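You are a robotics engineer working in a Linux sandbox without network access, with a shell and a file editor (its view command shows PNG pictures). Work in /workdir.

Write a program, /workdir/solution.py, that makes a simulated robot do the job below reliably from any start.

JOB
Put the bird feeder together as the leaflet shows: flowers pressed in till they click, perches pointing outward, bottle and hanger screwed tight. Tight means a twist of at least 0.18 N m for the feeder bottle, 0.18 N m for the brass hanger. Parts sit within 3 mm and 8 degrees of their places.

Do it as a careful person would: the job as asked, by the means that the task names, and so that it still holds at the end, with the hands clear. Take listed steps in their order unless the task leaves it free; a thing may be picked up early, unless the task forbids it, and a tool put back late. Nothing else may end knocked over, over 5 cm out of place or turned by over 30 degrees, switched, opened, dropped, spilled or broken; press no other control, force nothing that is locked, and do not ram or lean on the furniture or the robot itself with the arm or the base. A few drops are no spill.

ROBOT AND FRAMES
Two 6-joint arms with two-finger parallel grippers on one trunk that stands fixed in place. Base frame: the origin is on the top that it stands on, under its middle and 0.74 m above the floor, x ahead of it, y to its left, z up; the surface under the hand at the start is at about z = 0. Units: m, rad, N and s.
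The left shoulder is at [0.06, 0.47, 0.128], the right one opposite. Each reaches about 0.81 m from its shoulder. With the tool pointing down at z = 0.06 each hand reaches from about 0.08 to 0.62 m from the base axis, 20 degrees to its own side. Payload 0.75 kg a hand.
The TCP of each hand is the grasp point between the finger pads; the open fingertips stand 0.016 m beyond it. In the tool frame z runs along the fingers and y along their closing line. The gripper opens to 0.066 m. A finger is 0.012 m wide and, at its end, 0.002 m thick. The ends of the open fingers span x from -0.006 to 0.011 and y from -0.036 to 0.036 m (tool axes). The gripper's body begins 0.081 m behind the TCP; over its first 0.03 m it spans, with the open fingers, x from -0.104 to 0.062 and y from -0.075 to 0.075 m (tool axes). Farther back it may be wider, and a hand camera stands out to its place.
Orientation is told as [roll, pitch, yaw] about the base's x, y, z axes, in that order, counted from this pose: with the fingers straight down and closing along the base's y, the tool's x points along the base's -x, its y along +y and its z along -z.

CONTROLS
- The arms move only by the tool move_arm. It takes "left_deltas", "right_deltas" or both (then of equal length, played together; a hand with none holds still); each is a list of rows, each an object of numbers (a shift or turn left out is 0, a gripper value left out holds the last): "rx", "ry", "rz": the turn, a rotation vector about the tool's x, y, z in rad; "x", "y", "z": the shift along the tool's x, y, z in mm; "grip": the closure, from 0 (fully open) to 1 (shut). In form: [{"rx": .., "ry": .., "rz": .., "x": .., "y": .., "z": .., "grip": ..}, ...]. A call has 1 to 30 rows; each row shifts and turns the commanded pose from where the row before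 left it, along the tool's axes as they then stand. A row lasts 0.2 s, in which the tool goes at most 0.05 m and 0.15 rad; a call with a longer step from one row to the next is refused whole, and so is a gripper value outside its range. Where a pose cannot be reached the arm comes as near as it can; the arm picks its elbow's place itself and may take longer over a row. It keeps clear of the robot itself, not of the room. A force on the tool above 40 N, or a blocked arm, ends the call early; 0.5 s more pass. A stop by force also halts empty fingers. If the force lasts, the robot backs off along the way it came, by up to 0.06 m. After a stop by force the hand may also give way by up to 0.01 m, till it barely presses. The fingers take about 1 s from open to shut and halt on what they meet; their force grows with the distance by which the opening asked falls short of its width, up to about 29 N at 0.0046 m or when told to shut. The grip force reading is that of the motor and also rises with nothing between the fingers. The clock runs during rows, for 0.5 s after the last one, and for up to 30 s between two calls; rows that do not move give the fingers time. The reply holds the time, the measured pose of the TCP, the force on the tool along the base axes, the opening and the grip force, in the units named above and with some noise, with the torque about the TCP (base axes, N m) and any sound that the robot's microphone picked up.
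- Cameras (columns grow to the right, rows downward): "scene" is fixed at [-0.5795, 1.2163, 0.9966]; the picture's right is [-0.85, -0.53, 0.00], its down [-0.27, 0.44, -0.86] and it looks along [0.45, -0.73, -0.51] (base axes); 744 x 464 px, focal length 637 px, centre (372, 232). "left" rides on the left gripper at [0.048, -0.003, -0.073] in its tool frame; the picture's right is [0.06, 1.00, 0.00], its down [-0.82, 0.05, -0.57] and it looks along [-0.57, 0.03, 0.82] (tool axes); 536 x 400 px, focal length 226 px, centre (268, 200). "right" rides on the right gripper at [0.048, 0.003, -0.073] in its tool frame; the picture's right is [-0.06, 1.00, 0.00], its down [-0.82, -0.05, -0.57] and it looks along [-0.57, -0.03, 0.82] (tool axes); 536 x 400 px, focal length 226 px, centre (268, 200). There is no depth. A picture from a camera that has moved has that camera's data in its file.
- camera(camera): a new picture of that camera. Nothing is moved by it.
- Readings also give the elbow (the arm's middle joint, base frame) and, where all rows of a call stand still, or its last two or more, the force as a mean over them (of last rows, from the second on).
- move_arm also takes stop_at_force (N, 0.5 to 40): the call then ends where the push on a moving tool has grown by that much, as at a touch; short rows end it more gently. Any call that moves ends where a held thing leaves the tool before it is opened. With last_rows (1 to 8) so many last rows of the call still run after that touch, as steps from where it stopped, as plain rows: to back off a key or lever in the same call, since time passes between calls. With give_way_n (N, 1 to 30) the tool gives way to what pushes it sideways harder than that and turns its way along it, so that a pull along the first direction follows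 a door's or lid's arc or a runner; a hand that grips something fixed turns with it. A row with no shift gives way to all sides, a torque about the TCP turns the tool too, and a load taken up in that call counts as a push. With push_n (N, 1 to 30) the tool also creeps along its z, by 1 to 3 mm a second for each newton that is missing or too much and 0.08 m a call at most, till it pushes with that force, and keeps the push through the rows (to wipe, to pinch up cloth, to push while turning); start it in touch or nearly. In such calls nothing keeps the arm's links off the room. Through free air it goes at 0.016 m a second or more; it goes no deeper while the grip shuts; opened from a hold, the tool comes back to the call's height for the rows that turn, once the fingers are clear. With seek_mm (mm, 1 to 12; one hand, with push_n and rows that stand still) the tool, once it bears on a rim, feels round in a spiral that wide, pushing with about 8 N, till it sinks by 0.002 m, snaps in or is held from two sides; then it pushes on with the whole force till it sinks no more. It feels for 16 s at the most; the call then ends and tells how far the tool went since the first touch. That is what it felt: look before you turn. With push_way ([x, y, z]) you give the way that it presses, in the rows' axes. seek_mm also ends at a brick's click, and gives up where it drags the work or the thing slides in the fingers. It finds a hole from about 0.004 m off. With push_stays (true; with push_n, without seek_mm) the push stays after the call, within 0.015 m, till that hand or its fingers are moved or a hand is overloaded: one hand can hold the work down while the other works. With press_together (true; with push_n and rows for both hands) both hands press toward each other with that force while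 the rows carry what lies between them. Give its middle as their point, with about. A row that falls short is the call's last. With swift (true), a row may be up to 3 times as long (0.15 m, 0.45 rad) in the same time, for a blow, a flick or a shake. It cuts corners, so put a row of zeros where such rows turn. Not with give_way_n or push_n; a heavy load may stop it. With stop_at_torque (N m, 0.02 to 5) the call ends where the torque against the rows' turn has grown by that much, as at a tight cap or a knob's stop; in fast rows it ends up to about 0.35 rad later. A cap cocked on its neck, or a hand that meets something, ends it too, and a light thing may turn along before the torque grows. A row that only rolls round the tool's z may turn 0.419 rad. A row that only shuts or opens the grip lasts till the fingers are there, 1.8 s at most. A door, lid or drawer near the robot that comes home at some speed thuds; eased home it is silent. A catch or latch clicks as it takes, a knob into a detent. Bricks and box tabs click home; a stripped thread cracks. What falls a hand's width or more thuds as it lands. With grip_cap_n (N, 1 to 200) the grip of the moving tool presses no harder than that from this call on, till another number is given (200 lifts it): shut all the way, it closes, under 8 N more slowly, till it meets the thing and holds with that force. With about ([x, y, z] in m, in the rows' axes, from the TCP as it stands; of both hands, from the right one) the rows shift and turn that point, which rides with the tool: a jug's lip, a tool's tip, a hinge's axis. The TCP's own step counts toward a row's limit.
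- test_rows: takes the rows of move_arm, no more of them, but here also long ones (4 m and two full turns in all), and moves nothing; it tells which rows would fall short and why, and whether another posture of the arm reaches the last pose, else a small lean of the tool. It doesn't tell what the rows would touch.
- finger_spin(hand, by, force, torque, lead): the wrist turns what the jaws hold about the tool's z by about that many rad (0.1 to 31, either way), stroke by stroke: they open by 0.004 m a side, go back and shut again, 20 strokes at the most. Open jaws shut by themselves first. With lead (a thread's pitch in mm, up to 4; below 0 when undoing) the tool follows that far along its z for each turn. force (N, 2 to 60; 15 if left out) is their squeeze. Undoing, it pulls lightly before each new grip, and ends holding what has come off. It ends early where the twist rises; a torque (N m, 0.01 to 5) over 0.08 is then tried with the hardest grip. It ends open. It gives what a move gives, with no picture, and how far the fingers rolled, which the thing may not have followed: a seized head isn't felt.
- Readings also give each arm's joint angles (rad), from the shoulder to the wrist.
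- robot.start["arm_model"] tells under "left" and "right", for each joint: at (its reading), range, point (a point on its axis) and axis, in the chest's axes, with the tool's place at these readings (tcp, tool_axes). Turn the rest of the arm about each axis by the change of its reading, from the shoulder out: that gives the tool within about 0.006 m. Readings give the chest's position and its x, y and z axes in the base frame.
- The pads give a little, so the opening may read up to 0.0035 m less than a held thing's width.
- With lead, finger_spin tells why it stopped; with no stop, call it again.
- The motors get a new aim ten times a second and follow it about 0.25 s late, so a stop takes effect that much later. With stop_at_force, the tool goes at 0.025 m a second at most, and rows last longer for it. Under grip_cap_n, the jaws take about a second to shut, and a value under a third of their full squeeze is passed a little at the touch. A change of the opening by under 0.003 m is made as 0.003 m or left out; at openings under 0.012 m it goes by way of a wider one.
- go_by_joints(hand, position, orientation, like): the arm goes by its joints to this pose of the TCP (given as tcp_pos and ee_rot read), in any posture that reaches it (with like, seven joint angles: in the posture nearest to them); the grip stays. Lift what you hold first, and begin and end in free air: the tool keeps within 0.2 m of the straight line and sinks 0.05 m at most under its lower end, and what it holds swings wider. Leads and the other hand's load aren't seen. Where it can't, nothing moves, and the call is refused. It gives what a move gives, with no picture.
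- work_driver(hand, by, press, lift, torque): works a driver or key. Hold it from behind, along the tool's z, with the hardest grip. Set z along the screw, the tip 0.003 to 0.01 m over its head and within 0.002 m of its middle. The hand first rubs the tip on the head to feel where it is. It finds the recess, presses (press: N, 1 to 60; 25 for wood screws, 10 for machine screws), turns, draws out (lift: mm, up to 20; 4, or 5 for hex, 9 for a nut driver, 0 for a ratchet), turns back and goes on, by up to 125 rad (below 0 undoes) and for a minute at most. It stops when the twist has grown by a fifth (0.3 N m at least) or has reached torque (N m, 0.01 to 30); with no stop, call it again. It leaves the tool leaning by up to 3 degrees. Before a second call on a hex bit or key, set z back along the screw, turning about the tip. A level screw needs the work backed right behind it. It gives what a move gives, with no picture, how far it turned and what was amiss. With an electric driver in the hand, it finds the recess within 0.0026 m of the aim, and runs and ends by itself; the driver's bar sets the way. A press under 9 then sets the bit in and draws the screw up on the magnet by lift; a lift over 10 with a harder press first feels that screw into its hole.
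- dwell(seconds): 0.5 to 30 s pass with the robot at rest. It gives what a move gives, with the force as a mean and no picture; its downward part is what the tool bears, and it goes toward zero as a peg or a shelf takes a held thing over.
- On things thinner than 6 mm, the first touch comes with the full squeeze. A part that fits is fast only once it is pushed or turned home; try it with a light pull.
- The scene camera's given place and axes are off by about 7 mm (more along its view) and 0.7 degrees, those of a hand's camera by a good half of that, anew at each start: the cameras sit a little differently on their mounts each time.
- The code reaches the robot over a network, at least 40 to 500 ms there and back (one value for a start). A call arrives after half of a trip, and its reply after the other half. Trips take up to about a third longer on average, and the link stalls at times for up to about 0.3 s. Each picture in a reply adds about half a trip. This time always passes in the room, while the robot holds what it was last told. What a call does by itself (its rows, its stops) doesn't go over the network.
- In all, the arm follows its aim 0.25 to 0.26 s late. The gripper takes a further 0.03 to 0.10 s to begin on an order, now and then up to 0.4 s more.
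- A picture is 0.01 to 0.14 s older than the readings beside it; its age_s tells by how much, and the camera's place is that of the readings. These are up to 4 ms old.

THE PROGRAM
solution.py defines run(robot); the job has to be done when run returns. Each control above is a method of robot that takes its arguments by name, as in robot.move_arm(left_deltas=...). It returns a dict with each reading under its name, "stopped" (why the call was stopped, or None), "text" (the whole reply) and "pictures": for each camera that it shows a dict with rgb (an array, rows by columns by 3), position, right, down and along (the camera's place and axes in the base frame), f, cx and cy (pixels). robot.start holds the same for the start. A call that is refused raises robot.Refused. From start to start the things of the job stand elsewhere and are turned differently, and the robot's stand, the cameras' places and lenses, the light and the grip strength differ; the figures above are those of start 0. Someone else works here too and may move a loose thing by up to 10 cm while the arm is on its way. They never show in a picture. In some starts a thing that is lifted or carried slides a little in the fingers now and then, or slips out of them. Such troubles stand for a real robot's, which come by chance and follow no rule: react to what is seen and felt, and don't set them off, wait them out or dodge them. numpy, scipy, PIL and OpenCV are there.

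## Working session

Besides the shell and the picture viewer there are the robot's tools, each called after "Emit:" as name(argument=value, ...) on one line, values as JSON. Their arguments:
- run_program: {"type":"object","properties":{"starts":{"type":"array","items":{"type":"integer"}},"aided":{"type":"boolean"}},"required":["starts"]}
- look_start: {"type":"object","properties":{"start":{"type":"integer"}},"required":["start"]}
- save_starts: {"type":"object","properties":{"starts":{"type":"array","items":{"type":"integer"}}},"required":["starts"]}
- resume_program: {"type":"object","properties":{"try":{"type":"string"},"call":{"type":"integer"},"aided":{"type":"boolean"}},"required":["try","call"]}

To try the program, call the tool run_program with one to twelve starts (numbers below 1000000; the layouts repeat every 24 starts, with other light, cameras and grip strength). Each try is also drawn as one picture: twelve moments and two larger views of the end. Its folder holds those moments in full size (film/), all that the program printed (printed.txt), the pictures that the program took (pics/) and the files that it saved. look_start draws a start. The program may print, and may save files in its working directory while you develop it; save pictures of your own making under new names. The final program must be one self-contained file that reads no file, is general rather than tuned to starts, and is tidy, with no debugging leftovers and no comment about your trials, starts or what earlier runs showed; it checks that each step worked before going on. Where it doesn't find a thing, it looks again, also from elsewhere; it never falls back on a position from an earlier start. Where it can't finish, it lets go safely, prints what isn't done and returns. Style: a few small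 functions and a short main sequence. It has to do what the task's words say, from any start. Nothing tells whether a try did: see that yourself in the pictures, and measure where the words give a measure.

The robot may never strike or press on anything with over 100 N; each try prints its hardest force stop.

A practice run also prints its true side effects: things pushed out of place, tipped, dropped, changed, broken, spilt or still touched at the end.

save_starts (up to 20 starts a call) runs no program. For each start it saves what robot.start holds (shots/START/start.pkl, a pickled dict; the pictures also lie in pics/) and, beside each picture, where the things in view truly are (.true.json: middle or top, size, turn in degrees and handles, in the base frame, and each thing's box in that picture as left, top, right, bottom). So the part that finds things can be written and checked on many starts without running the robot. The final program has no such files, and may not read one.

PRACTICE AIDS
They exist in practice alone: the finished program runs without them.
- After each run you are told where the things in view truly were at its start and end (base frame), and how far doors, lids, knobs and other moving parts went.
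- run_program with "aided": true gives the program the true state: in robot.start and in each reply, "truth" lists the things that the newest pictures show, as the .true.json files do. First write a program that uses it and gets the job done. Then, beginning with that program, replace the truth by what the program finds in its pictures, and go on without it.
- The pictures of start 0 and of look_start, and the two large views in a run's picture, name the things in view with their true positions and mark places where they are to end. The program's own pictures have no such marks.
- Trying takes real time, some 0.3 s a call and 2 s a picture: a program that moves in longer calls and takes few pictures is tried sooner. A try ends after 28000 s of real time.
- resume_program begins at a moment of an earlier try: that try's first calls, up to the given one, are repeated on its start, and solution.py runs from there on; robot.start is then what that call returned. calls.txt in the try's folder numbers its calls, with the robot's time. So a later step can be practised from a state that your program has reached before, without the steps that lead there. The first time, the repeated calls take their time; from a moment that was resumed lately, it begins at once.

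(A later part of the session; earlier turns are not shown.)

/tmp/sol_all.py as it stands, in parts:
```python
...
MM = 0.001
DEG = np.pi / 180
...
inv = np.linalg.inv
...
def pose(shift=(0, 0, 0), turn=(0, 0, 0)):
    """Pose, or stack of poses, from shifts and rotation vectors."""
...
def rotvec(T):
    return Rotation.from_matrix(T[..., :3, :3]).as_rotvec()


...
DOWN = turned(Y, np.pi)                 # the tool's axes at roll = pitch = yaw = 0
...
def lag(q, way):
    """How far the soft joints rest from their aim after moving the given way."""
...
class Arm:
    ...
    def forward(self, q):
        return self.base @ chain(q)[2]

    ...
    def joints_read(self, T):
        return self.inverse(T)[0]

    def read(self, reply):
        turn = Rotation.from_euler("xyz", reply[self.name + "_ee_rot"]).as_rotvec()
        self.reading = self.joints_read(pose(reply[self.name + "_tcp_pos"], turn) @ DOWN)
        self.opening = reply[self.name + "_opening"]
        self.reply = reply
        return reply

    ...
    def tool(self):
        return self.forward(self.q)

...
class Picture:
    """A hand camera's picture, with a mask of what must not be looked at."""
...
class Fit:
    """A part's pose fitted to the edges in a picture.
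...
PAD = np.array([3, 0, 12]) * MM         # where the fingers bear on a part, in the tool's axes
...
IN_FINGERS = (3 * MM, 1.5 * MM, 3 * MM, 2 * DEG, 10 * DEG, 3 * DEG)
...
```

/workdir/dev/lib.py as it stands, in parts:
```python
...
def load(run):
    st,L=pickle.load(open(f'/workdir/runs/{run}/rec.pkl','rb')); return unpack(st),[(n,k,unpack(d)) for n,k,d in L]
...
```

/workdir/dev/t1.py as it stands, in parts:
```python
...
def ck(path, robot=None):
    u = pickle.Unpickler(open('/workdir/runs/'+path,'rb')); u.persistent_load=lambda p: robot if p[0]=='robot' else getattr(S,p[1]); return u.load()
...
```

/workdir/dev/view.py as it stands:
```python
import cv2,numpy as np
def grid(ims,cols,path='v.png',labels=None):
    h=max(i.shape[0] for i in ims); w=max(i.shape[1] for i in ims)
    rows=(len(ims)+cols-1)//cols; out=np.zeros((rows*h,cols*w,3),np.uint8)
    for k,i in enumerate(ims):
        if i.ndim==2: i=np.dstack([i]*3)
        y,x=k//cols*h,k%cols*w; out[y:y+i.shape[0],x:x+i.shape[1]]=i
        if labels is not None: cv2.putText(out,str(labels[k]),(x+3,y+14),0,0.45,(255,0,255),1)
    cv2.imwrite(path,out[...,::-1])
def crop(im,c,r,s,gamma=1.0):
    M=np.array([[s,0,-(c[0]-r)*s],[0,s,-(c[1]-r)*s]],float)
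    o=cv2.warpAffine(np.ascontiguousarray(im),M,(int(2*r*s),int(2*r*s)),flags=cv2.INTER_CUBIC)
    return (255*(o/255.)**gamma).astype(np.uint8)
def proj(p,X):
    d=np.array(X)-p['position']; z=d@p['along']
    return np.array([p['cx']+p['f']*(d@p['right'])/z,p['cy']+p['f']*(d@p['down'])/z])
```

View /workdir/v.png

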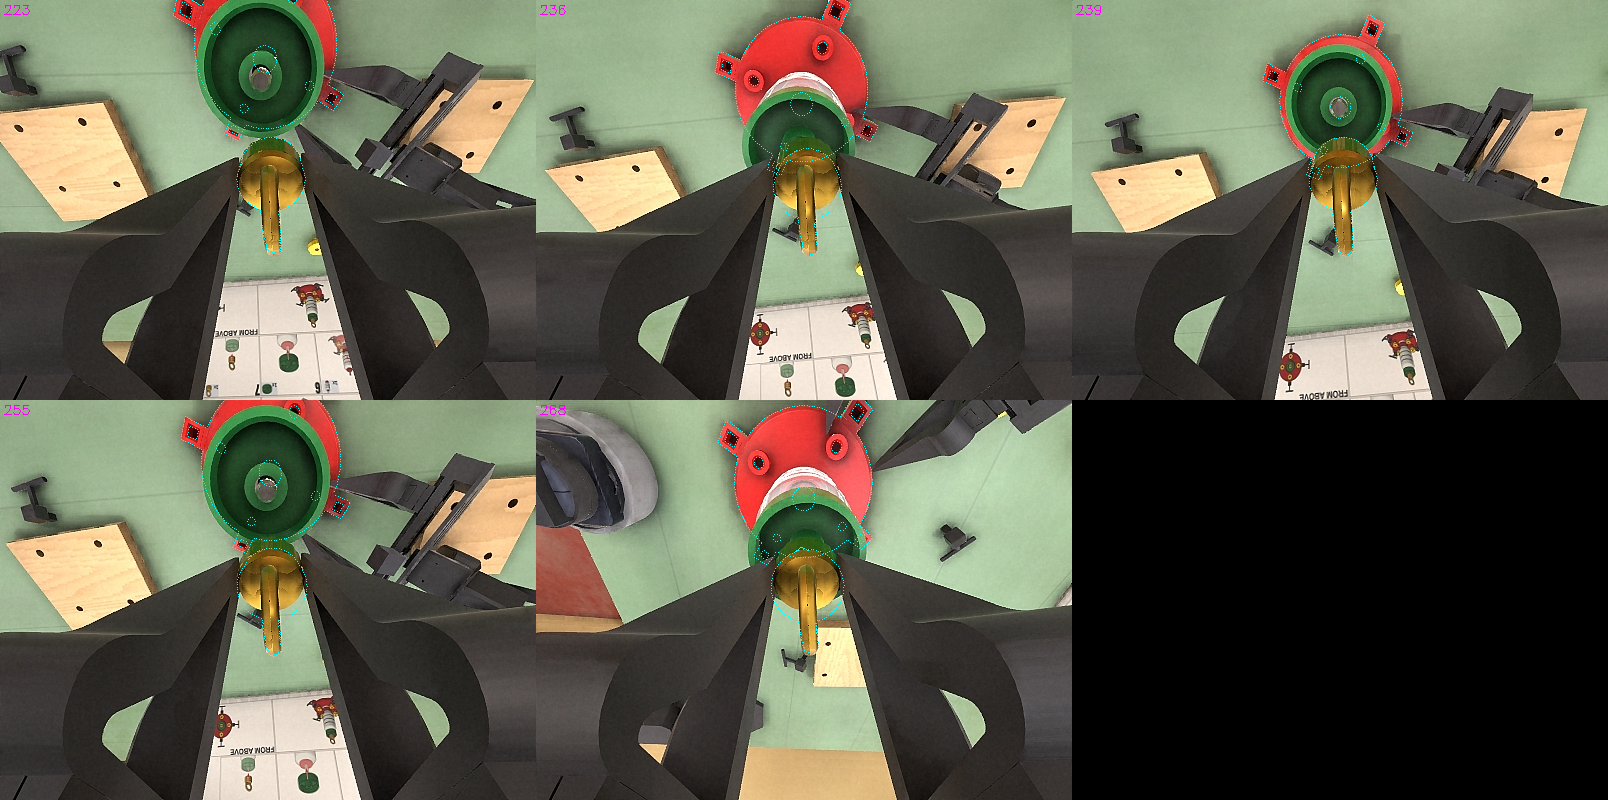

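```bash
cd /workdir && cat runs/016_start6/out.txt | cut -c1-200 | sed -n 1,200p | grep -n "" | sed -n 20,75p; cat dev/lib.py | head -40; cd dev; python - <<'E'
from lib import *
st,L=load('014_start0')
for i,(n,k,d) in enumerate(L):
    if isinstance(d,dict) and 'snap' in d.get('text',''): print(i+1,n,{a:b for a,b in k.items() if 'deltas' not in a},[x for x in d],d.get('heard'), d['text'][-300:]); break
E
```

```text
20:#109 lined [-0.26 -0.14 -1.2 ]
21:#110    truth dish [210.   2.  22.] 61.0 0
22:#110    truth bottle [212.   5. 126.] -9.0 0
23:#110 CHECKPOINT lined_bottle_4 110
24:#111 lower 0.004 [ 1.32 -0.48  9.12] [0.0, -4.4, 2.3]
25:#111 lowered [217.29   4.62 153.21] q5 -0.16 F [0.0, -4.4, 2.3] M [0.03, -0.11, 0.01] open 0.0567 23.3 brace [0.5, -4.6, 21.0]
26:#112    truth dish [210.   2.  22.] 61.0 0
27:#112    truth bottle [212.   5. 121.] -9.0 0
28:#113 back [217.48   5.14 152.89] q5 -2.793 F [1.3, -4.0, 3.2] M [0.2, 0.08, -0.03] open 0.0567 24.2 brace [-0.5, -5.0, 21.7]
29:#114    truth dish [210.   2.  22.] 61.0 0
30:#114    truth bottle [212.   6. 121.] 143.0 1
31:#116 fwd [215.76   1.98 147.66] q5 2.781 F [-1.3, 3.7, -0.3] M [-0.55, 0.43, 0.01] open 0.0564 23.0 brace [0.9, -5.7, 21.9]
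32:#117    truth dish [210.   3.  22.] 61.0 0
33:#117    truth bottle [210.   3. 118.] -176.0 0
34:#121 open [215.62   2.15 148.15] q5 -2.794 F [-0.2, 3.1, -2.5] M [-0.13, -0.03, 0.0] open 0.066 0.0 brace [0.8, -4.8, 22.4]
35:#124 fwd [215.95   1.44 145.53] q5 2.782 F [-1.4, 8.4, 0.9] M [-0.16, 0.42, 0.03] open 0.0572 12.7 brace [0.8, -4.1, 23.1]
36:#125    truth dish [210.   3.  22.] 61.0 0
37:#125    truth bottle [210.   2. 115.] -135.0 0
38:#128 open [215.7    2.87 144.55] q5 -2.789 F [1.3, -4.4, -0.1] M [0.14, 0.04, -0.02] open 0.066 0.1 brace [1.1, -2.6, 23.0]
39:#131 fwd [215.05   1.26 142.14] q5 2.785 F [-2.7, 8.3, 2.5] M [0.12, 0.65, 0.11] open 0.0572 13.5 brace [1.4, -2.1, 22.1]
40:#132    truth dish [211.   2.  22.] 60.0 1
41:#132    truth bottle [211.   1. 113.] -95.0 1
42:#135 open [215.62   2.19 140.28] q5 -2.789 F [3.8, -11.8, 2.7] M [0.4, -0.01, 0.01] open 0.066 0.0 brace [0.1, -3.3, 23.3]
43:#138    TEXT move_arm stopped in row 7 (left hand): the torque grew by the amount asked; the commanded pose is now the measured one
44:#138 STOP move_arm stopped in row 7 (left hand): the torque grew by the amount asked; the commanded pose is now the measured one
45:#138 fwd [216.46   1.42 138.41] q5 -0.383 F [3.5, -9.6, 4.9] M [0.41, 0.05, -0.65] open 0.0575 14.6 brace [1.1, -3.3, 23.6]
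46:#139    truth dish [211.   2.  22.] 60.0 0
47:#139    truth bottle [211.   2. 111.] 130.0 0
48:#139 CHECKPOINT snug_bottle 139
49:#143 regripped [216.2   -0.5  140.89] q5 -0.051 F [-0.9, 0.9, -2.5] M [-0.06, -0.35, 0.01] open 0.0567 24.2 brace [1.4, -2.8, 23.6]
50:#144 step [216.7   -0.31 140.92] q5 -0.038 F [1.3, -6.8, 0.3] M [0.25, -0.4, 0.6] open 0.0567 24.3 brace [1.0, -2.5, 24.2]
51:#145    truth dish [211.   2.  22.] 61.0 0
52:#145    truth bottle [211.   2. 111.] 131.0 0
53:#149    truth dish [210.   2.  22.] 61.0 0
54:#149    truth bottle [210.   2. 111.] 131.0 0
55:#150 bottle base 32.5
56:#150 CHECKPOINT bottle_done 150
57:#151    TEXT move_arm stops so far: 1, the hardest at 40 N
58:#151    TEXT move_arm stopped in row 12 (right hand): the force on the tool passed its limit at 40 N (the readings are from after the stop) (hand on the other arm); the commanded pose is now the measu
59:#151 STOP move_arm stopped in row 12 (right hand): the force on the tool passed its limit at 40 N (the readings are from after the stop) (hand on the other arm); the commanded pose is now the measured
60:#152    TEXT move_arm stops so far: 1, the hardest at 40 N
61:#153 REFUSED go_by_joints it found no way there; nothing moved
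62:#153 Traceback (most recent call last):
63:  File "solution.py", line 1469, in run
64:    try: globals().get('probe', _run)(r)
65:         ~~~~~~~~~~~~~~~~~~~~~~~~~~~~^^^
66:  File "solution.py", line 1531, in probe
67:    arm, seat = fetch(w, MOAT); part = arm.held.part
68:                ~~~~~^^^^^^^^^
69:  File "solution.py", line 1412, in fetch
70:    part = find(world, kind)
71:  File "solution.py", line 1094, in find
72:    if part := inspect(world, part):
73:               ~~~~~~~^^^^^^^^^^^^^
74:  File "solution.py", line 1076, in inspect
75:    picture = look_at(world, place, 0.13 + 1.5 * kind.radius + farther, nth)
import glob,pickle,sys,os,cv2,numpy as np,types
cv2.setNumThreads(1)
np.set_printoptions(precision=3,suppress=True,linewidth=220)
sys.path.insert(0,'/workdir/dev')
from view import grid,crop
def source(): return ''.join(open(f).read() for f in sorted(glob.glob('/workdir/src/*.py')))
S=types.ModuleType('sol'); sys.modules['sol']=S; open('/tmp/sol_all.py','w').write(source()); S.say=print; exec(compile(source(),'/tmp/sol_all.py','exec'),S.__dict__)
def draw(pic,items,s=2,gamma=0.8,hidden=True):
    im=cv2.resize((255*(pic.rgb/255.)**gamma).astype(np.uint8),None,fx=s,fy=s,interpolation=cv2.INTER_CUBIC)
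    if hidden:
        cs=cv2.findContours(cv2.resize(pic.hidden,None,fx=s,fy=s,interpolation=cv2.INTER_NEAREST),cv2.RETR_LIST,cv2.CHAIN_APPROX_SIMPLE)[0]; cv2.drawContours(im,cs,-1,(255,0,255),1)
    for kind,T in items:
        for c,P,N in pic.expected_edges(kind,T):
            for u in (pic.project(P,T)[0]+.5)*s-.5:
                if abs(u).max()<1e4: cv2.circle(im,(int(round(u[0])),int(round(u[1]))),1 if s>1 else 0,(0,255,255) if c==kind.colour else (255,255,255),-1)
    return im
def unpack(d):
    if isinstance(d,dict) and d.get('pictures'):
        for p in d['pictures'].values():
            if p['rgb'].ndim<3: p['rgb']=cv2.imdecode(p['rgb'],1)
    return d
def load(run):
    st,L=pickle.load(open(f'/workdir/runs/{run}/rec.pkl','rb')); return unpack(st),[(n,k,unpack(d)) for n,k,d in L]
class End(BaseException): pass
class Replay:
    class Refused(Exception): pass
    def __init__(s,run): s.start,s.L=load(run); s.i=0
    def __getattr__(s,n):
        def g(**k):
            if s.i>=len(s.L) or s.L[s.i][0]!=n: raise End(s.i)
            d=s.L[s.i][2]; s.i+=1
            if isinstance(d,str): raise s.Refused(d)
            return d
        return g
class Dry:
    """kinematic stand-in that returns the start pictures"""
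    class Refused(Exception): pass
    def __init__(s,start):
        s.start=start; s.d=dict(start,stopped=None); s.T={h:S.pose(start[h+'_tcp_pos'],S.Rotation.from_euler('xyz',start[h+'_ee_rot']).as_rotvec())@S.DOWN for h in('left','right')}; s.n=0
    def out(s):
189 move_arm {'push_n': 25, 'seek_mm': 4, 'push_way': [-0.24052394273938513, -0.006319805621299818, 0.9706226316267358]} ['stopped', 'text', 't', 'left_tcp_pos', 'left_ee_rot', 'left_ft_force', 'left_mean force', 'left_torque', 'left_opening', 'left_grasp_force', 'left_joint angles', 'left_elbow', 'right_tcp_pos', 'right_ee_rot', 'right_ft_force', 'right_mean force', 'right_torque', 'right_opening', 'right_grasp_force', 'right_joint angles', 'right_elbow', "left joints allow a turn about the tool's z of", 'the left tool went since the first touch', 'chest position', 'chest axes', 'heard', 'stopped in row 5 (left hand)', 'truth', 'pictures'] snap ool went since the first touch: [-0.0003, -0.003, -0.0055]
chest position: [0.0001, 0.0001, 0.1279]
chest axes: [[1.0, 0.0, 0.0], [0.0, 1.0, 0.0], [0.0, 0.0, 1.0]]
heard: snap
stopped in row 5 (left hand): it sank and bears again, or is held from two sides; the commanded pose is now the measured one
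```

```bash
cd /workdir && cat dev/p7.py; grep -h "heard" runs/*/out.txt | sed 's/^#[0-9]*//' | sort | uniq -c | sort -rn | head -20; grep -h "STOP" runs/*/out.txt | sed 's/^#[0-9]*//; s/row [0-9]*/row N/' | cut -c1-200 | sort | uniq -c | sort -rn | head -20
```

```text
def done(w, part, seat):
    w.loose.remove(part); w.fitted.append((part.kind, seat))
def tr(robot, cam, *names):
    d = robot.camera(camera=cam); out = {}
    for t in d.get('truth', []):
        k = t['name'].split()[-1]
        if k in names: out[k] = np.array(t['centre']) * 1000; say('   truth', k, out[k], t['yaw'], t['tilt'])
    return out
def st(arm, tag):
    say(tag, arm.tool[:3, 3] * 1000, 'q5', round(arm.reading[5], 3), 'F', arm.reply[arm.name + '_ft_force'], 'M', arm.reply[arm.name + '_torque'], 'open', arm.opening, arm.reply[arm.name + '_grasp_force'], 'brace', arm.reply[arm.other.name + '_ft_force'])
def centred(w, arm):
    T = arm.tool; T[:2, 3] = w.dish.T[:2, 3]
    return pose(T[:3, 3]) @ turned(Z, np.arctan2(T[1, 1], T[0, 1]) - np.pi / 2) @ DOWN
def screw(robot, w, arm, seat, hover, lead, squeeze, offsets, name, aside=0):
    width = arm.held.width
    for off in offsets:
        s2 = pose((off * MM, 0, 0)) @ seat
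        line_up(w, arm, s2, hover, aside); tr(robot, arm.name, name, 'dish'); checkpoint('lined_%s_%d' % (name, off), w, arm, seat)
        lower(w, arm, s2, hover - 0.011); st(arm, 'lowered'); t0 = tr(robot, arm.other.name if name == 'bottle' else arm.name, name, 'dish')
        arm.roll(-2.8); st(arm, 'back'); t0 = tr(robot, arm.name, name, 'dish')
        arm.glide(raised(arm.tool, -lead - 0.001), rest=False)
        arm.roll(2.8, stop_at_torque=0.15); st(arm, 'fwd'); t1 = tr(robot, arm.name, name, 'dish')
        if name == 'bottle': tr(robot, arm.other.name)
        if t1[name][2] < t0[name][2] - 0.5 or off == 0: break
        arm.roll(0); arm.glide(raised(arm.tool, 0.012))
    for n in range(12):
        arm.glide(centred(w, arm)); arm.grip(min(width + 0.009, WIDEST)); arm.roll(-2.8); st(arm, 'open'); arm.grip(0, squeeze)
        arm.glide(raised(centred(w, arm), -lead), rest=False)
        free = arm.roll(2.8, stop_at_torque=0.1); st(arm, 'fwd'); tr(robot, arm.name, name, 'dish')
        if not free: break
    checkpoint('snug_' + name, w, arm, seat)
    arm.glide(centred(w, arm)); arm.grip(min(width + 0.009, WIDEST)); arm.roll(0); arm.grip(0, 200); st(arm, 'regripped')
    for n in range(14):
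        arm.roll(arm.aim[5] + 0.05); st(arm, 'step')
        if abs(arm.reply[arm.name + '_torque'][2]) > 0.4: break
    tr(robot, arm.name, name, 'dish', 'bottle')
    arm.roll(arm.reading[5]); release(arm); t = tr(robot, arm.name, name, 'dish', 'bottle'); unbrace(arm.other); return t
def probe(robot):
    w = World(robot); survey(w); w.site = w.dish.T[:3, 3] * (1, 1, 0); checkpoint('survey', w)
    arm, seat = fetch(w, SEAL); part = arm.held.part
    slip_over(w, arm, seat, 0.024); done(w, part, seat)
    arm, seat = fetch(w, BOTTLE); part = arm.held.part
    park(w, arm); brace(w, arm.other); checkpoint('bottle', w, arm, seat)
    t = screw(robot, w, arm, seat, 0.015, 0.003, 14, (4, 2, 0), 'bottle')
    base = t['bottle'][2] - 78.5; say('bottle base', base)
    SEATS[MOAT] = pose([(base + 126.3) * MM * Z]); SEATS[HANGER] = pose((base + 147.5) * MM * Z, np.outer(around(12), Z))
    done(w, part, pose(base * MM * Z)); checkpoint('bottle_done', w)
    arm, seat = fetch(w, MOAT); part = arm.held.part
    park(w, arm); brace(w, arm.other); checkpoint('moat', w, arm, seat)
    line_up(w, arm, seat, 0.035, 0.03); tr(robot, arm.name, 'moat', 'bottle', 'dish')
    lower(w, arm, seat, 0.026); st(arm, 'lowered'); tr(robot, arm.name, 'moat', 'bottle', 'dish')
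    seek(arm, 6); st(arm, 'sought'); h = height_over(w, arm, seat); tr(robot, arm.name, 'moat', 'bottle', 'dish')
    if h > 0.025: return
    lower(w, arm, seat, -0.001); release(arm); done(w, part, seat); w.see_dish(arm.picture()); tr(robot, arm.name, 'moat', 'bottle', 'dish'); unbrace(arm.other); checkpoint('moat_done', w)
    arm, seat = fetch(w, HANGER); part = arm.held.part
    park(w, arm); brace(w, arm.other); checkpoint('hanger', w, arm, seat)
    screw(robot, w, arm, seat, 0.013, 0.001, 200, (0,), 'hanger', 0.02); checkpoint('end', w)
      4     TEXT move_arm heard: snap
      4  STOP move_arm stopped in row N (right hand): it sank and bears again, or is held from two sides; the commanded pose is now the measured one
      3  STOP move_arm stopped in row N (left hand): it sank and bears again, or is held from two sides; the commanded pose is now the measured one
      2  STOP move_arm stopped in row N (right hand): the force on the tool passed its limit at 47 N (the readings are from after the stop) (hand on the other arm); the commanded pose is now the measured one
      2  STOP move_arm stopped in row N (left hand): the torque grew by the amount asked; the commanded pose is now the measured one
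      2  STOP finger_spin the arm has no room for the strokes
      1  STOP move_arm stopped in row N (right hand): the torque grew by the amount asked; the commanded pose is now the measured one
      1  STOP move_arm stopped in row N (right hand): the force on the tool passed its limit at 51 N (the readings are from after the stop); the commanded pose is now the measured one
      1  STOP move_arm stopped in row N (right hand): the force on the tool passed its limit at 43 N (the readings are from after the stop) (hand on the other arm); the commanded pose is now the measured one
      1  STOP move_arm stopped in row N (right hand): the force on the tool passed its limit at 40 N (the readings are from after the stop); the commanded pose is now the measured one
      1  STOP move_arm stopped in row N (right hand): the force on the tool passed its limit at 40 N (the readings are from after the stop) (hand on the other arm); the commanded pose is now the measured one
      1  STOP finger_spin the force on the tool changed by as much as was asked; the commanded pose is now the measured one
```

```bash
cd /workdir/dev && cat > t8.py <<'E'
from t1 import *
# commanded pose after stops: integrate rows from the stop and compare with later readings
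def run(name,ckn):
    st,L=load(name); base=pickle.load(open(f'/workdir/runs/{name}/fits.pkl','rb'))[0]
    _,(w,*_)=ck(f'{name}/ck_{ckn}.pkl')
    for a in w.arms:
        cmd=None; tag=''
        for i,(n,k,d) in enumerate(L):
            if n=='camera' or isinstance(d,str): continue
            q0=a.reading.copy(); a.read(d)
            if n=='go_by_joints' and k['hand']==a.name:
                cmd=pose(k['position'],Rotation.from_euler('xyz',k['orientation']).as_rotvec())@DOWN; tag='known'; continue
            if n!='move_arm' or a.name+'_deltas' not in k: continue
            if d['stopped'] or 'push_n' in k:
                cmd=a.forward(a.reading); tag='after %d %s'%(i+1+base,str(d['stopped'])[30:60]); cnt=0; print(a.name,tag,'sag',1000*lag(a.q,0*a.q)); continue
            if cmd is None: continue
            for r in k[a.name+'_deltas']: cmd=cmd@pose([r.get(c,0)*MM for c in 'xyz'],[r.get('r'+c,0) for c in 'xyz'])
            if tag!='known' and cnt<14:
                cnt+=1; e=a.reading-a.joints_read(cmd); print('   ',i+1+base,'read-cmd',e*1000,'moved',np.sign(np.round((a.reading-q0)*500)),'open',a.opening)
run('017_start6','end'); run('016_start6','bottle_done'); run('014_start0','held0')
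E
python t8.py 2>&1 | head -120
```

```text
left after 220  sag [ 0.    18.624  8.     0.     0.     0.   ]
right after 169  sag [ 0.    22.703  8.     0.     0.     0.   ]
right after 269  the force on the tool passed  sag [ 0.    22.268  8.     0.     0.     0.   ]
    270 read-cmd [ 0.247  0.355 -0.602  0.001  0.263  0.23 ] moved [0. 0. 0. 0. 0. 0.] open 0.0351
    271 read-cmd [ 0.034  0.74  -3.464 -2.63   5.798 10.596] moved [ 0.  0. -1. -1.  1. -1.] open 0.0351
    272 read-cmd [ 0.62   1.403 -3.766  1.312  4.252 -0.097] moved [ 0.  0.  0.  1. -1. -1.] open 0.025
    273 read-cmd [ 1.821 47.832 -3.467  3.925 10.816  3.984] moved [-1.  0.  0. -1. -1. -1.] open 0.025
    274 read-cmd [  1.758  41.938  -0.497   0.053   4.03  -11.939] moved [ 0. -1.  1. -1. -1.  1.] open 0.025
    276 read-cmd [ 0.768 19.931  7.011 -0.025  1.404  4.451] moved [ 1.  0. -1.  1.  1.  1.] open 0.025
    277 read-cmd [ 0.287 20.057  5.979  2.91   0.081  3.655] moved [ 0.  0. -1.  1. -1.  0.] open 0.0351
    278 read-cmd [ 2.315 13.789 -0.93  -0.269 -0.69  13.686] moved [ 1. -1. -1. -1.  0. -1.] open 0.0348
    279 read-cmd [-0.244 12.632 -1.927 -2.723  2.484 -0.522] moved [-1. -1.  0. -1.  1. -1.] open 0.0
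    280 read-cmd [ 0.094 -7.766 -1.638 -2.242 -4.608  3.448] moved [-1. -1.  1.  1. -1.  0.] open 0.0
    281 read-cmd [  0.859  -6.527  -1.798  -0.556  -0.224 -12.654] moved [0. 1. 0. 1. 1. 1.] open 0.0
    283 read-cmd [ 0.986  8.943  3.719  2.554  1.318 -3.057] moved [ 1.  1. -1.  0.  1. -1.] open 0.0
    284 read-cmd [ 1.239  8.106  3.561 -0.351  1.413 -1.479] moved [ 0.  0.  0. -1.  0.  1.] open 0.0348
    285 read-cmd [ 4.113  5.681 -1.537 -0.099  3.402 10.11 ] moved [ 1. -1. -1.  0.  1. -1.] open 0.0348
right after 330 : the torque grew by the amoun sag [ 0.   22.02  8.    0.    0.    0.  ]
    332 read-cmd [ 0.459  0.662 -0.798  0.436  0.815 -4.467] moved [ 0.  0.  0.  0.  0. -1.] open 0.0351
    333 read-cmd [-0.188  2.248  3.405 -2.04  -4.003 -5.206] moved [-1.  0. -1. -1.  1. -1.] open 0.0351
    334 read-cmd [ 0.37   2.525 -2.757  3.615  1.536  5.342] moved [ 0.  0. -1.  1.  1. -1.] open 0.0354
    335 read-cmd [ 0.685  1.965 -2.066  1.848  0.514 -8.628] moved [ 0.  0.  0. -1. -1. -1.] open 0.0
    337 read-cmd [  0.175   1.532  -4.54   -2.8     3.897 -11.559] moved [ 0.  0. -1. -1.  1.  1.] open 0.0
    339 read-cmd [-0.631  3.164 -7.351 -1.616  5.799 -8.49 ] moved [ 0.  1. -1.  1.  1.  1.] open 0.0
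    340 read-cmd [-0.896  1.613 -4.73  -1.547  3.59  -6.402] moved [ 0. -1.  1.  0. -1.  1.] open 0.0
    341 read-cmd [ -0.464   1.454  -4.385  -3.129   3.144 -11.296] moved [ 0.  0.  0. -1.  0.  1.] open 0.0
    342 read-cmd [-0.784  2.79  -6.32  -2.83   4.946 -9.099] moved [ 0.  1. -1.  0.  1.  1.] open 0.0
    343 read-cmd [-1.077  1.968 -5.666 -1.586  4.247 -5.166] moved [0. 0. 0. 1. 0. 1.] open 0.0
    344 read-cmd [-1.102  3.507 -7.887 -2.678  6.681 -9.191] moved [ 0.  1. -1. -1.  1.  1.] open 0.0
    345 read-cmd [ -1.228   2.079  -5.459  -2.815   4.189 -10.535] moved [ 0. -1.  1.  0. -1.  1.] open 0.0
    346 read-cmd [-2.082  2.183 -5.346 -1.771  4.315 -8.352] moved [0. 0. 0. 1. 0. 1.] open 0.0
    347 read-cmd [-3.997  1.082 -3.017 -4.612  2.919 -9.629] moved [-1. -1.  1. -1. -1. -1.] open 0.0117
left after 138 the torque grew by the amount  sag [ 0.    21.834  8.     0.     0.     0.   ]
    140 read-cmd [ -0.16   20.837   8.794   0.187  -1.015 -32.506] moved [-1.  1. -1.  0.  1. -1.] open 0.0569
    141 read-cmd [ -0.481  22.326   0.983   0.371   0.642 -45.729] moved [ 0.  1. -1.  0.  1. -1.] open 0.066
    142 read-cmd [ -0.301  22.609  -0.818   0.447   0.916 -61.438] moved [ 0.  0. -1.  0.  0.  1.] open 0.066
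    143 read-cmd [ -0.369  21.658   0.091   0.475  -0.632 -50.576] moved [ 0.  0.  0.  0. -1.  1.] open 0.0567
    144 read-cmd [  1.55   21.778  -0.182  -1.611  -0.204 -88.458] moved [ 1.  0.  0. -1.  0.  1.] open 0.0567
    146 read-cmd [ 1.061 20.931  0.287  0.381  0.061  3.38 ] moved [0. 0. 0. 1. 0. 1.] open 0.0567
    147 read-cmd [  0.922  20.463   1.03   -0.909  -4.474 -49.972] moved [ 0.  0.  0. -1. -1. -1.] open 0.066
    148 read-cmd [  0.216   1.698   5.715   0.235  -3.092 -47.867] moved [ 0. -1. -1.  0.  1. -1.] open 0.066
right after 106  sag [ 0.    16.968  8.     0.     0.     0.   ]
right after 151 : the force on the tool passed sag [ 0.    15.249  8.     0.     0.     0.   ]
    152 read-cmd [  8.317  30.642  20.08   10.155  -3.404 -22.604] moved [ 1. -1. -1.  1.  1. -1.] open 0.066
left after 163  sag [ 0.    22.078  8.     0.     0.     0.   ]
    165 read-cmd [-12.532  -0.653  16.014  -9.435  -2.421  -0.116] moved [-1.  0.  1. -1. -1.  0.] open 0.0384
    166 read-cmd [-18.067  18.55   18.06   -8.003   6.116  -3.654] moved [-1. -1. -1. -1.  1. -1.] open 0.0384
    168 read-cmd [-18.376  18.758  17.686  -6.444   4.12   -5.779] moved [ 0.  0.  0.  1. -1. -1.] open 0.0661
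left after 189 it sank and bears again, or is sag [ 0.    23.631  8.     0.     0.     0.   ]
    191 read-cmd [ 0.192  0.53  -1.061 -2.106  1.237  0.471] moved [ 0.  0. -1. -1.  1.  0.] open 0.0384
    192 read-cmd [ 0.134  6.268 10.609 -2.09  -5.897 -1.662] moved [-1. -1. -1. -1.  1.  1.] open 0.0384
    194 read-cmd [-0.16   6.553  1.544 -0.77  -1.411 -0.941] moved [ 0.  0. -1.  1.  1.  0.] open 0.0661
left after 212 it sank and bears again, or is sag [ 0.   23.25  8.    0.    0.    0.  ]
    214 read-cmd [-0.052  0.363 -0.644  0.008  0.277 -0.072] moved [0. 0. 0. 0. 0. 0.] open 0.0384
    215 read-cmd [ 1.038  5.523  6.628 -1.334 -3.547  2.402] moved [ 0. -1. -1. -1.  1.  1.] open 0.0384
    217 read-cmd [ 0.613  3.725  8.761 -0.72  -5.823  1.883] moved [ 0. -1.  1.  0. -1.  0.] open 0.0661
right after 240  it sank and bears again, or i sag [ 0.   21.88  8.    0.    0.    0.  ]
    242 read-cmd [ 0.  0. -0.  0.  0. -0.] moved [0. 0. 0. 0. 0. 0.] open 0.0384
    243 read-cmd [ 0.428 -0.356  9.353  0.045 -5.614 -2.072] moved [ 1. -1. -1.  1.  1. -1.] open 0.0384
    245 read-cmd [ 0.188  0.434  4.921 -1.903  3.31  -3.524] moved [ 0.  0. -1. -1.  1. -1.] open 0.0661
right after 267  it sank and bears again, or i sag [ 0.    19.223  8.     0.     0.     0.   ]
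    269 read-cmd [ 0.578 -1.059  2.229 -1.49  -5.463  1.238] moved [ 0. -1.  1. -1. -1.  1.] open 0.0269
    270 read-cmd [-1.98   5.335  5.839  2.289 -2.397  0.382] moved [-1. -1. -1.  0.  1.  1.] open 0.0269
    272 read-cmd [-1.925  5.398  4.544  2.172  1.66   0.566] moved [ 0.  0. -1.  0.  1.  0.] open 0.0658
right after 290  it sank and bears again, or i sag [ 0.    19.876  8.     0.     0.     0.   ]
    292 read-cmd [ 0.113 -0.056 -0.663 -0.016  0.717  0.133] moved [0. 0. 0. 0. 0. 0.] open 0.0269
    293 read-cmd [-2.253 -1.787 13.698 -1.662 -6.469  2.459] moved [-1. -1. -1. -1.  1.  1.] open 0.0269
    295 read-cmd [-1.81  -3.208 14.258 -0.682 -8.294  1.626] moved [ 0. -1.  0.  0. -1.  0.] open 0.0658
right after 315  it sank and bears again, or i sag [ 0.    24.498  8.     0.     0.     0.   ]
    317 read-cmd [-0.381  1.485 -2.739  3.801 -2.124 -1.129] moved [ 0.  1. -1.  1. -1. -1.] open 0.0269
    318 read-cmd [ 1.255  3.601 10.09   0.532 -9.114  1.533] moved [ 0. -1. -1.  0.  1.  1.] open 0.0269
    320 read-cmd [ 1.115  4.11   8.5    0.541 -8.034  1.378] moved [ 0.  0. -1.  0.  1.  0.] open 0.0658
```

```bash
cd /workdir && cat dev/plantest.py; sed -n 40,80p dev/lib.py; nproc; grep -n "lower\|over\|snap\|plan" runs/014_start0/out.txt | cut -c1-170 | tail -60
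```

```text
import sys; sys.path.insert(0,'/workdir/dev')
from lib import *; from sol import *
import time
SEATS={FLOWER:PORTS@pose(21*MM*Z),PERCH:SOCKETS@pose(6.5*MM*Z),SEAL:pose(20*MM*Z)[None],BOTTLE:pose(28*MM*Z)[None],MOAT:pose(154*MM*Z)[None],HANGER:pose(175*MM*Z)@turned(Z,around(12))}
def show(w,p,goals,fit):
    t=time.process_time()
    try:
        a,g,T,i=plan(w,p,goals,fit); tool=p.T@g.T
        print(' ',p.kind.name,(p.place*1000).round()[:2],'t%.0f'%(tilt(p.T)/DEG),a.name,'tilt %.0f -> %.0f'%(180-tilt(tool)/DEG,180-tilt(T@g.T)/DEG),i,(T[:3,3]*1000).round(),'t%.0f'%(tilt(T)/DEG),'cpu %.1f'%(time.process_time()-t)); return T
    except Blocked as e: print(' ',e,(p.place*1000).round(),'t%.0f'%(tilt(p.T)/DEG),effort(w,p,p.T[None]).min(),effort(w,p,goals).min())
for s in map(int,sys.argv[1:]):
    if not os.path.exists(f'/tmp/loose{s}.pkl'):
        w,P=prepared(s); w.update(P); pickle.dump([(p.kind.name,p.T,p.support) for p in w.loose],open(f'/tmp/loose{s}.pkl','wb'))
    w,P=prepared(s); w.loose=[Part(getattr(S,n.upper()),T,su) for n,T,su in pickle.load(open(f'/tmp/loose{s}.pkl','rb'))]
    w.site,way=choose_site(w); print('==',s,w.dish.place,w.site,[p.kind.name for p in way])
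    for p in way: 
        T=show(w,p,put_downs(w,p,[p.T]),False)
        if T is not None: p.T=T
    T=show(w,w.dish,pose(w.site)@turned(Z,around(12)),True); w.dish.T=T
    for k in (FLOWER,PERCH,SEAL,BOTTLE,MOAT,HANGER):
        for p in [p for p in w.loose if p.kind is k]:
            show(w,p,w.dish.T@SEATS[k],True); w.loose.remove(p)
        for T in SEATS[k][:k.count]: w.fitted.append((k,T))
    def out(s):
        for h,T in s.T.items(): s.d[h+'_tcp_pos']=T[:3,3].tolist(); s.d[h+'_ee_rot']=S.Rotation.from_matrix((T@S.DOWN)[:3,:3]).as_euler('xyz').tolist()
        return dict(s.d)
    def move_arm(s,**k):
        for h in s.T:
            for r in k.get(h+'_deltas',[]):
                t=np.array([r.get(a,0) for a in 'xyz'])/1000; v=[r.get('r'+a,0) for a in 'xyz']; assert np.linalg.norm(t)<=.05 and np.linalg.norm(v)<=.15,(t,v)
                s.T[h]=s.T[h]@S.pose(t,v); s.n+=1
        return s.out()
    def go_by_joints(s,hand,position,orientation,like): s.T[hand]=S.pose(position,S.Rotation.from_euler('xyz',orientation).as_rotvec())@S.DOWN; return s.out()
    def camera(s,camera): return s.start
import json
def truth(s):
    th=[]
    for c in ['scene','left','right']:
        for t in json.load(open(f'/workdir/shots/{s%24}/pics/000_{c}.true.json'))['things']:
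            if not any(t['name']==u['name'] and t['centre']==u['centre'] for u in th): th.append(t)
    return th
def pictures_of(run,n=None):
    r=Replay(run); w=S.World(r); P=[]
    for name,k,d in r.L:
        if isinstance(d,str): continue
        if name=='camera':
            a=w.arms[k['camera']=='right']; P.append(S.Picture(a,d['pictures'][a.name]))
            if len(P)==n: break
        else:
            for a in w.arms: a.read(d)
    return w,P
def prepared(s):
    w,P=pictures_of(f'008_start{s}',24); c,T,w.leaflet,w.holders=pickle.load(open(f'/tmp/cal{s}.pkl','rb')); w.dish=S.Part(S.DISH,T)
    for a,(o,m) in zip(w.arms,c): a.offset,a.mount=o,m
    for p in P: p.place()
    return w,P
2
2:#56 site [230. -10.   0.] ['flower', 'flower', 'perch']
3:#65 pick flower left miss [-1.12  0.08 -0.19] q 0.6 open 0.0266 28.7
4:#68 held flower [0.6  0.68 0.27] [-0.08  3.73 -0.12] q 0.61 48 open 0.0266
6:#72 site [230. -10.   0.] ['flower', 'perch']
7:#83 pick flower left miss [ 0.74  0.96 -0.61] q 0.62 open 0.0263 29.2
8:#87 held flower [0.89 0.51 0.02] [0.08 1.54 0.05] q 0.66 51 open 0.0263
20:#140 plan flower [322.7  303.37  13.07] 0 left tilts 15 15 3 [204.55  34.28  25.99]
21:#149 pick flower left miss [-0.97  0.19 -1.19] q 0.62 open 0.0263 28.9
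23:#152 held flower [ 0.66  0.55 -0.82] [0.26 2.57 0.11] q 0.63 50 open 0.0263
26:#162 lower 0.004 [ 1.99 -0.45 11.47] [1.5, -7.4, 8.3]
28:#164 held flower [ 1.41 -0.06 -5.13] [0.4  2.24 0.04] q 0.58 47 open 0.0263
29:#164 over [-0.24 -3.58 10.19] [-0.33  0.42 -0.19]
31:#171 plan flower [326.19 127.41  13.18] 0 left tilts 15 15 2 [273.04  16.97  26.42]
32:#177 pick flower left miss [-1.25  0.49 -0.03] q 0.59 open 0.0263 28.8
34:#180 held flower [ 0.26  0.61 -1.09] [0.31 0.82 0.63] q 0.63 51 open 0.0263
37:#188 lower 0.004 [-0.19  0.73  6.93] [0.7, -3.3, 2.2]
39:#189    TEXT move_arm heard: snap
42:#190 held flower [ 1.22  0.11 -1.36] [ 0.13  7.62 -0.04] q 0.63 51 open 0.0263
43:#190 over [-1.09  0.45  2.96] [1.06 6.49 0.92]
45:#197 plan flower [260.38 151.39  13.3 ] 0 left tilts 0 0 0 [186.86 -33.76  26.07]
46:#204 pick flower left miss [ 1.34 -0.02 -0.81] q 0.62 open 0.0266 28.9
48:#207 held flower [ 1.21  0.43 -0.96] [-0.01  0.89  0.05] q 0.57 42 open 0.0266
51:#211 lower 0.004 [-1.24 -0.59  6.9 ] [1.4, -4.7, 3.2]
53:#212    TEXT move_arm heard: snap
56:#213 held flower [-0.37  0.02 -2.29] [-0.2  -0.22 -0.  ] q 0.55 41 open 0.0263
57:#213 over [-2.04 -0.69  1.78] [-1.78  0.41 -2.85]
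59:#220 plan flower [221.12  92.12   9.72] 57 right tilts 29 30 0 [256.09 -54.09  25.38]
60:#229 pick flower right miss [-0.63  1.63  0.35] q 0.57 open 0.0263 29.4
62:#232 held flower [ 0.47 -0.27 -0.03] [-0.1   0.34  0.01] q 0.58 49 open 0.0263
65:#239 lower 0.004 [ 2.54 -2.81 11.59] [1.8, 16.5, 11.5]
67:#240    TEXT move_arm heard: snap
70:#241 held flower [ 1.   -0.15 -1.83] [-0.22 -0.18 -0.37] q 0.56 47 open 0.0263
71:#241 over [ 0.43 -0.57  2.12] [-2.19 -0.78  0.18]
73:#249 plan perch [  69.1  -259.1     8.21] 25 right tilts 25 0 0 [161.72 -54.95  11.83]
79:#266 lower 0.006 [-0.78 -0.58 10.08] [0.6, 7.6, 4.0]
84:#268 over [-1.93 -0.38 -0.15] [-0.88 -0.36 -0.13]
86:#275 plan perch [ 493.1  -358.56    7.87] 26 right tilts 26 0 0 [271.86 -80.27  11.35]
92:#289 lower 0.006 [-0.57  0.98  9.58] [-0.9, -0.7, 0.8]
97:#291 over [ 0.03  1.35 -2.44] [ 0.97 -0.05  0.84]
99:#298 plan perch [ 146.71 -166.53    8.1 ] 25 right tilts 25 1 1 [190.42  55.92  13.6 ]
105:#314 lower 0.006 [ 1.2  -0.95  7.6 ] [0.3, 3.7, -1.3]
110:#316 over [ 2.83 -2.96 -4.52] [ 1.29  3.36 -0.37]
112:#323 plan perch [ 279.61 -468.59    8.09] 26 right tilts 11 15 0 [293.94  31.65  11.51]
```

```bash
cd /workdir/dev && ls ../runs/014_start0/*.pkl ../runs/016*/*.pkl ../runs/015*/*.pkl | xargs -n1 basename | tr '\n' ' '; cat > t9.py <<'E'
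from t1 import *
from t7 import state
def test(run,ckn,ns):
    _,(w,arm,seat)=ck(f'{run}/ck_{ckn}.pkl'); st,L=load(run); base=pickle.load(open(f'/workdir/runs/{run}/fits.pkl','rb'))[0]
    held=arm.held; kind=getattr(S,held.part.kind.name.upper())
    for n in ns:
        for i in range(n-base,0,-1):
            if L[i-1][0]!='camera' and not isinstance(L[i-1][2],str): arm.read(L[i-1][2]); break
        p=Picture(arm,L[n-1-base][2]['pictures'][arm.name]); out=''
        for sp,reach in (((.7*MM,1.5*MM,2*MM,.5*DEG,.5*DEG,3*DEG),5),((.7*MM,1.5*MM,3*MM,.5*DEG,.5*DEG,3*DEG),18),(IN_FINGERS,18)):
            fit=Fit(p,kind,p.tool@held.T,sp,reach,p.tool@pose(PAD)); c=inv(pose(PAD))@inv(p.tool)@fit.T@inv(held.T)@pose(PAD)
            out+=' | %s %s q%.2f s%d'%((c[:3,3]*1000).round(1),(rotvec(c)/DEG).round(1),fit.quality,fit.support)
        print(kind.name,n,out)
test('017_start6','hanger',(223,236,239,252,255,262,268))
test('017_start6','moat',(171,))
for c,ns in (('held0',(152,164)),('held1',(180,190)),('held2',(207,213)),('held3',(232,241)),('held4',(261,268)),('held5',(286,291)),('held6',(311,316)),('held7',(337,))):
    try: test('014_start0',c,ns)
    except Exception as e: print(c,e)
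E
python t9.py; grep -n "held\|CHECK" ../runs/016_start2/out.txt ../runs/016_start6/out.txt | cut -c1-150
```

```text
ck_dish.pkl ck_done0.pkl ck_done1.pkl ck_done2.pkl ck_done3.pkl ck_done4.pkl ck_done5.pkl ck_done6.pkl ck_held0.pkl ck_held1.pkl ck_held2.pkl ck_held3.pkl ck_held4.pkl ck_held5.pkl ck_held6.pkl ck_held7.pkl ck_survey.pkl fits.pkl rec.pkl ck_bottle.pkl ck_lined.pkl ck_on.pkl ck_perches.pkl ck_seal.pkl ck_spun.pkl fits.pkl rec.pkl ck_bottle.pkl ck_bottle_done.pkl ck_lined_bottle_4.pkl ck_moat.pkl ck_snug_bottle.pkl ck_survey.pkl fits.pkl rec.pkl ck_bottle.pkl ck_bottle_done.pkl ck_lined_bottle_4.pkl ck_snug_bottle.pkl ck_survey.pkl fits.pkl rec.pkl hanger 223  | [-0.1  0.1 -1. ] [ 0.  -0.1 -0.9] q0.48 s63 | [ 0.1 -0.6 -0.9] [-0.4 -0.3 -4.2] q0.51 s56 | [ 1.3 -0.6 -3. ] [-0.3 -3.4 -3.7] q0.63 s70
hanger 236  | [-0.  -0.  -1.2] [ 0.1 -0.1 -1.4] q0.47 s62 | [-0.2 -0.7 -1.3] [-0.1 -0.2 -3.9] q0.56 s62 | [-3.1  0.2 -0.1] [-1.5 -5.3 -3. ] q0.47 s52
hanger 239  | [ 0.2 -0.  -1.6] [ 0.1 -0.1 -1.2] q0.46 s59 | [ 0.2 -0.7 -1.8] [-0.2 -0.2 -3.9] q0.64 s72 | [ 1.6 -0.5 -3.5] [-0.2 -1.8 -3.4] q0.67 s77
hanger 252  | [ 0.  -0.  -1.3] [ 0.  -0.1 -1.5] q0.45 s59 | [-0.1 -0.7 -1.4] [-0.1 -0.2 -3.9] q0.56 s63 | [-0.9  0.2 -1.6] [-1.3 -4.2 -2.8] q0.48 s53
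hanger 255  | [ 0.  -0.2 -1.4] [ 0.1 -0.1 -2. ] q0.48 s61 | [ 0.  -0.4 -1.5] [ 0.1 -0.2 -2.8] q0.52 s63 | [-2.6  0.2 -0.5] [-1.2 -5.  -2.5] q0.43 s47
hanger 262  | [ 0.   0.1 -1. ] [-0.1 -0.1 -1.3] q0.47 s59 | [-0.  -0.6 -1.3] [-0.3 -0.2 -4.4] q0.50 s55 | [-4.7 -0.1  1.6] [-1.6 -4.5 -4.6] q0.57 s61
hanger 268  | [-0.2 -0.4 -0.9] [-0.2 -0.2 -4.3] q0.41 s47 | [-0.1 -0.4 -1.2] [-0.2 -0.2 -4.2] q0.43 s49 | [-3.  -0.3 -1.5] [-0.5 -9.1 -2.8] q0.37 s38
moat 171  | [-0.1 -0.1  0.3] [-0.   0.1  0.6] q0.86 s253 | [-0.1 -0.1  0.3] [-0.   0.1  0.6] q0.86 s253 | [-0.1 -0.1  0.2] [-0.2  0.4  0.8] q0.86 s254
flower 152  | [-0.   0.6  0.4] [-0.   0.  -0.2] q0.60 s48 | [-0.1  0.6  0.5] [-0.   0.  -0.2] q0.61 s48 | [-0.2  0.6  0.8] [-0.   1.7 -0.3] q0.62 s49
flower 164  | [ 0.1  0.5 -2.8] [0.  0.1 0.2] q0.49 s39 | [ 0.3  0.6 -3.3] [-0.   0.1  0.1] q0.52 s41 | [ 1.   0.5 -4.1] [0.4 4.7 0.1] q0.60 s47
flower 180  | [-0.4  0.6  0.1] [0.  0.  0.7] q0.62 s50 | [-0.4  0.6  0.2] [0.  0.  0.5] q0.62 s50 | [-0.7  0.6  0.7] [0.3 1.1 0.6] q0.63 s50
flower 190  | [ 0.2  0.7 -0.4] [0.  0.  0.1] q0.46 s36 | [ 0.3  0.7 -0.5] [0.  0.  0.1] q0.46 s37 | [ 0.4  0.7 -0.6] [ 0.3  8.9 -0. ] q0.63 s51
flower 207  | [0.2 0.4 0.9] [-0.  0. -0.] q0.58 s43 | [0.1 0.4 1. ] [-0.  0. -0.] q0.58 s43 | [0.4 0.4 0.5] [-0.2  1.8  0.2] q0.60 s46
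flower 213  | [-0.2  0.4 -1.3] [-0.   0.  -0.2] q0.56 s42 | [-0.2  0.4 -1.5] [-0.   0.  -0.2] q0.56 s42 | [-0.2  0.4 -1.4] [-0.2  1.1  0.2] q0.58 s43
flower 232  | [-0.2 -0.4  1.3] [-0.  -0.   0.2] q0.58 s49 | [-0.3 -0.4  1.4] [-0.   0.   0.1] q0.59 s49 | [-0.5 -0.3  1.8] [-0.1 -0.3 -0.1] q0.58 s49
flower 241  | [ 0.3 -0.5  0.3] [-0.  -0.  -0.8] q0.57 s48 | [ 0.3 -0.5  0.4] [-0.  -0.  -0.8] q0.57 s48 | [ 0.6 -0.5 -0.2] [-0.3 -0.5 -0.4] q0.58 s49
perch 261  | [-0.2 -0.   1.5] [0.  0.3 0.3] q0.62 s54 | [-0.3 -0.1  1.6] [0.  0.3 0.3] q0.63 s55 | [-0.5 -0.1  1.3] [0.3 1.2 0.1] q0.67 s60
perch 268  | [-0.2 -0.1  0.7] [-0.   0.2  0.3] q0.65 s58 | [-0.2 -0.1  0.8] [-0.   0.2  0.3] q0.66 s58 | [-0.3 -0.1  0.6] [-0.2  0.7  0.2] q0.66 s58
perch 286  | [ 0.1 -0.2  0. ] [-0.  -0.3  0.5] q0.62 s56 | [ 0.1 -0.2  0.1] [-0.  -0.3  0.6] q0.62 s56 | [-0.4 -0.4  1.1] [-0.4 -1.1  0.2] q0.68 s60
perch 291  | [ 0.3 -0.4 -0.4] [ 0.1 -0.3 -0.5] q0.64 s57 | [ 0.3 -0.4 -0.4] [ 0.1 -0.3 -0.6] q0.65 s58 | [ 0.1 -0.4  0.2] [ 0.5 -1.1 -0.3] q0.66 s61
perch 311  | [-0.4 -0.  -1.1] [-0.  -0.   0.5] q0.70 s62 | [-0.3 -0.  -1.2] [-0.   0.   0.6] q0.69 s62 | [-1.9 -0.3  1. ] [-0.3 -0.7 -0. ] q0.76 s68
perch 316  | [ 0.1 -0.3  0.3] [-0.1  0.1  0.5] q0.54 s49 | [ 0.1 -0.3  0.3] [-0.1  0.1  0.5] q0.54 s49 | [-0.6 -0.3 -1. ] [-0.8  3.1  0.5] q0.66 s59
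perch 337  | [ 0.2 -0.5  1.3] [ 0.  -0.2 -0.3] q0.56 s44 | [ 0.1 -0.5  1.5] [ 0.  -0.2 -0.4] q0.57 s45 | [ 0.1 -0.5  1.8] [-0.3 -1.  -0.3] q0.59 s48
../runs/016_start2/out.txt:1:#57 CHECKPOINT survey 57
../runs/016_start2/out.txt:4:#70 held seal [-0.54 -0.31  0.5 ] [-0.16 -0.54  1.29] q 0.81 187 open 0.0476
../runs/016_start2/out.txt:8:#74 held seal [ 0.09 -0.03 -0.32] [ 0.15  1.53 -0.8 ] q 0.54 120 open 0.0476
../runs/016_start2/out.txt:12:#91 held bottle [-0.45 -0.49  0.49] [0.19 1.09 0.28] q 0.56 135 open 0.0567
../runs/016_start2/out.txt:17:#107 CHECKPOINT bottle 107
../runs/016_start2/out.txt:18:#109 held bottle [ 1.86 -0.36  7.95] [-0.09 -0.45  0.08] q 0.34 71 open 0.0559
../runs/016_start2/out.txt:20:#111 held bottle [ 1.9  -0.6   8.02] [ 0.16 -0.31  0.29] q 0.33 68 open 0.0559
../runs/016_start2/out.txt:25:#121 CHECKPOINT lined_bottle_4 121
../runs/016_start2/out.txt:50:#150 CHECKPOINT snug_bottle 150
../runs/016_start2/out.txt:93:#174 CHECKPOINT bottle_done 174
../runs/016_start2/out.txt:109:#188 CHECKPOINT moat 188
../runs/016_start2/out.txt:112:#191 held moat [-0.06 -0.28  0.52] [-0.27 -0.91 -0.17] q 0.66 204 open 0.052
../runs/016_start6/out.txt:1:#57 CHECKPOINT survey 57
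../runs/016_start6/out.txt:4:#70 held seal [-0.09 -0.1   0.51] [ 0.25  0.43 -0.12] q 0.85 198 open 0.0476
../runs/016_start6/out.txt:8:#74 held seal [ 0.13 -0.05 -0.21] [ 0.1   0.1  -0.86] q 0.53 125 open 0.0476
../runs/016_start6/out.txt:12:#90 held bottle [-0.18 -0.18 -0.55] [-0.97  1.17  0.7 ] q 0.68 162 open 0.0564
../runs/016_start6/out.txt:17:#106 CHECKPOINT bottle 106
../runs/016_start6/out.txt:18:#108 held bottle [ 0.74 -0.84 -1.05] [ 0.96  0.45 -2.13] q 0.34 80 open 0.0567
../runs/016_start6/out.txt:23:#110 CHECKPOINT lined_bottle_4 110
../runs/016_start6/out.txt:48:#139 CHECKPOINT snug_bottle 139
../runs/016_start6/out.txt:56:#150 CHECKPOINT bottle_done 150
../runs/016_start6/out.txt:67:    arm, seat = fetch(w, MOAT); part = arm.held.part
```

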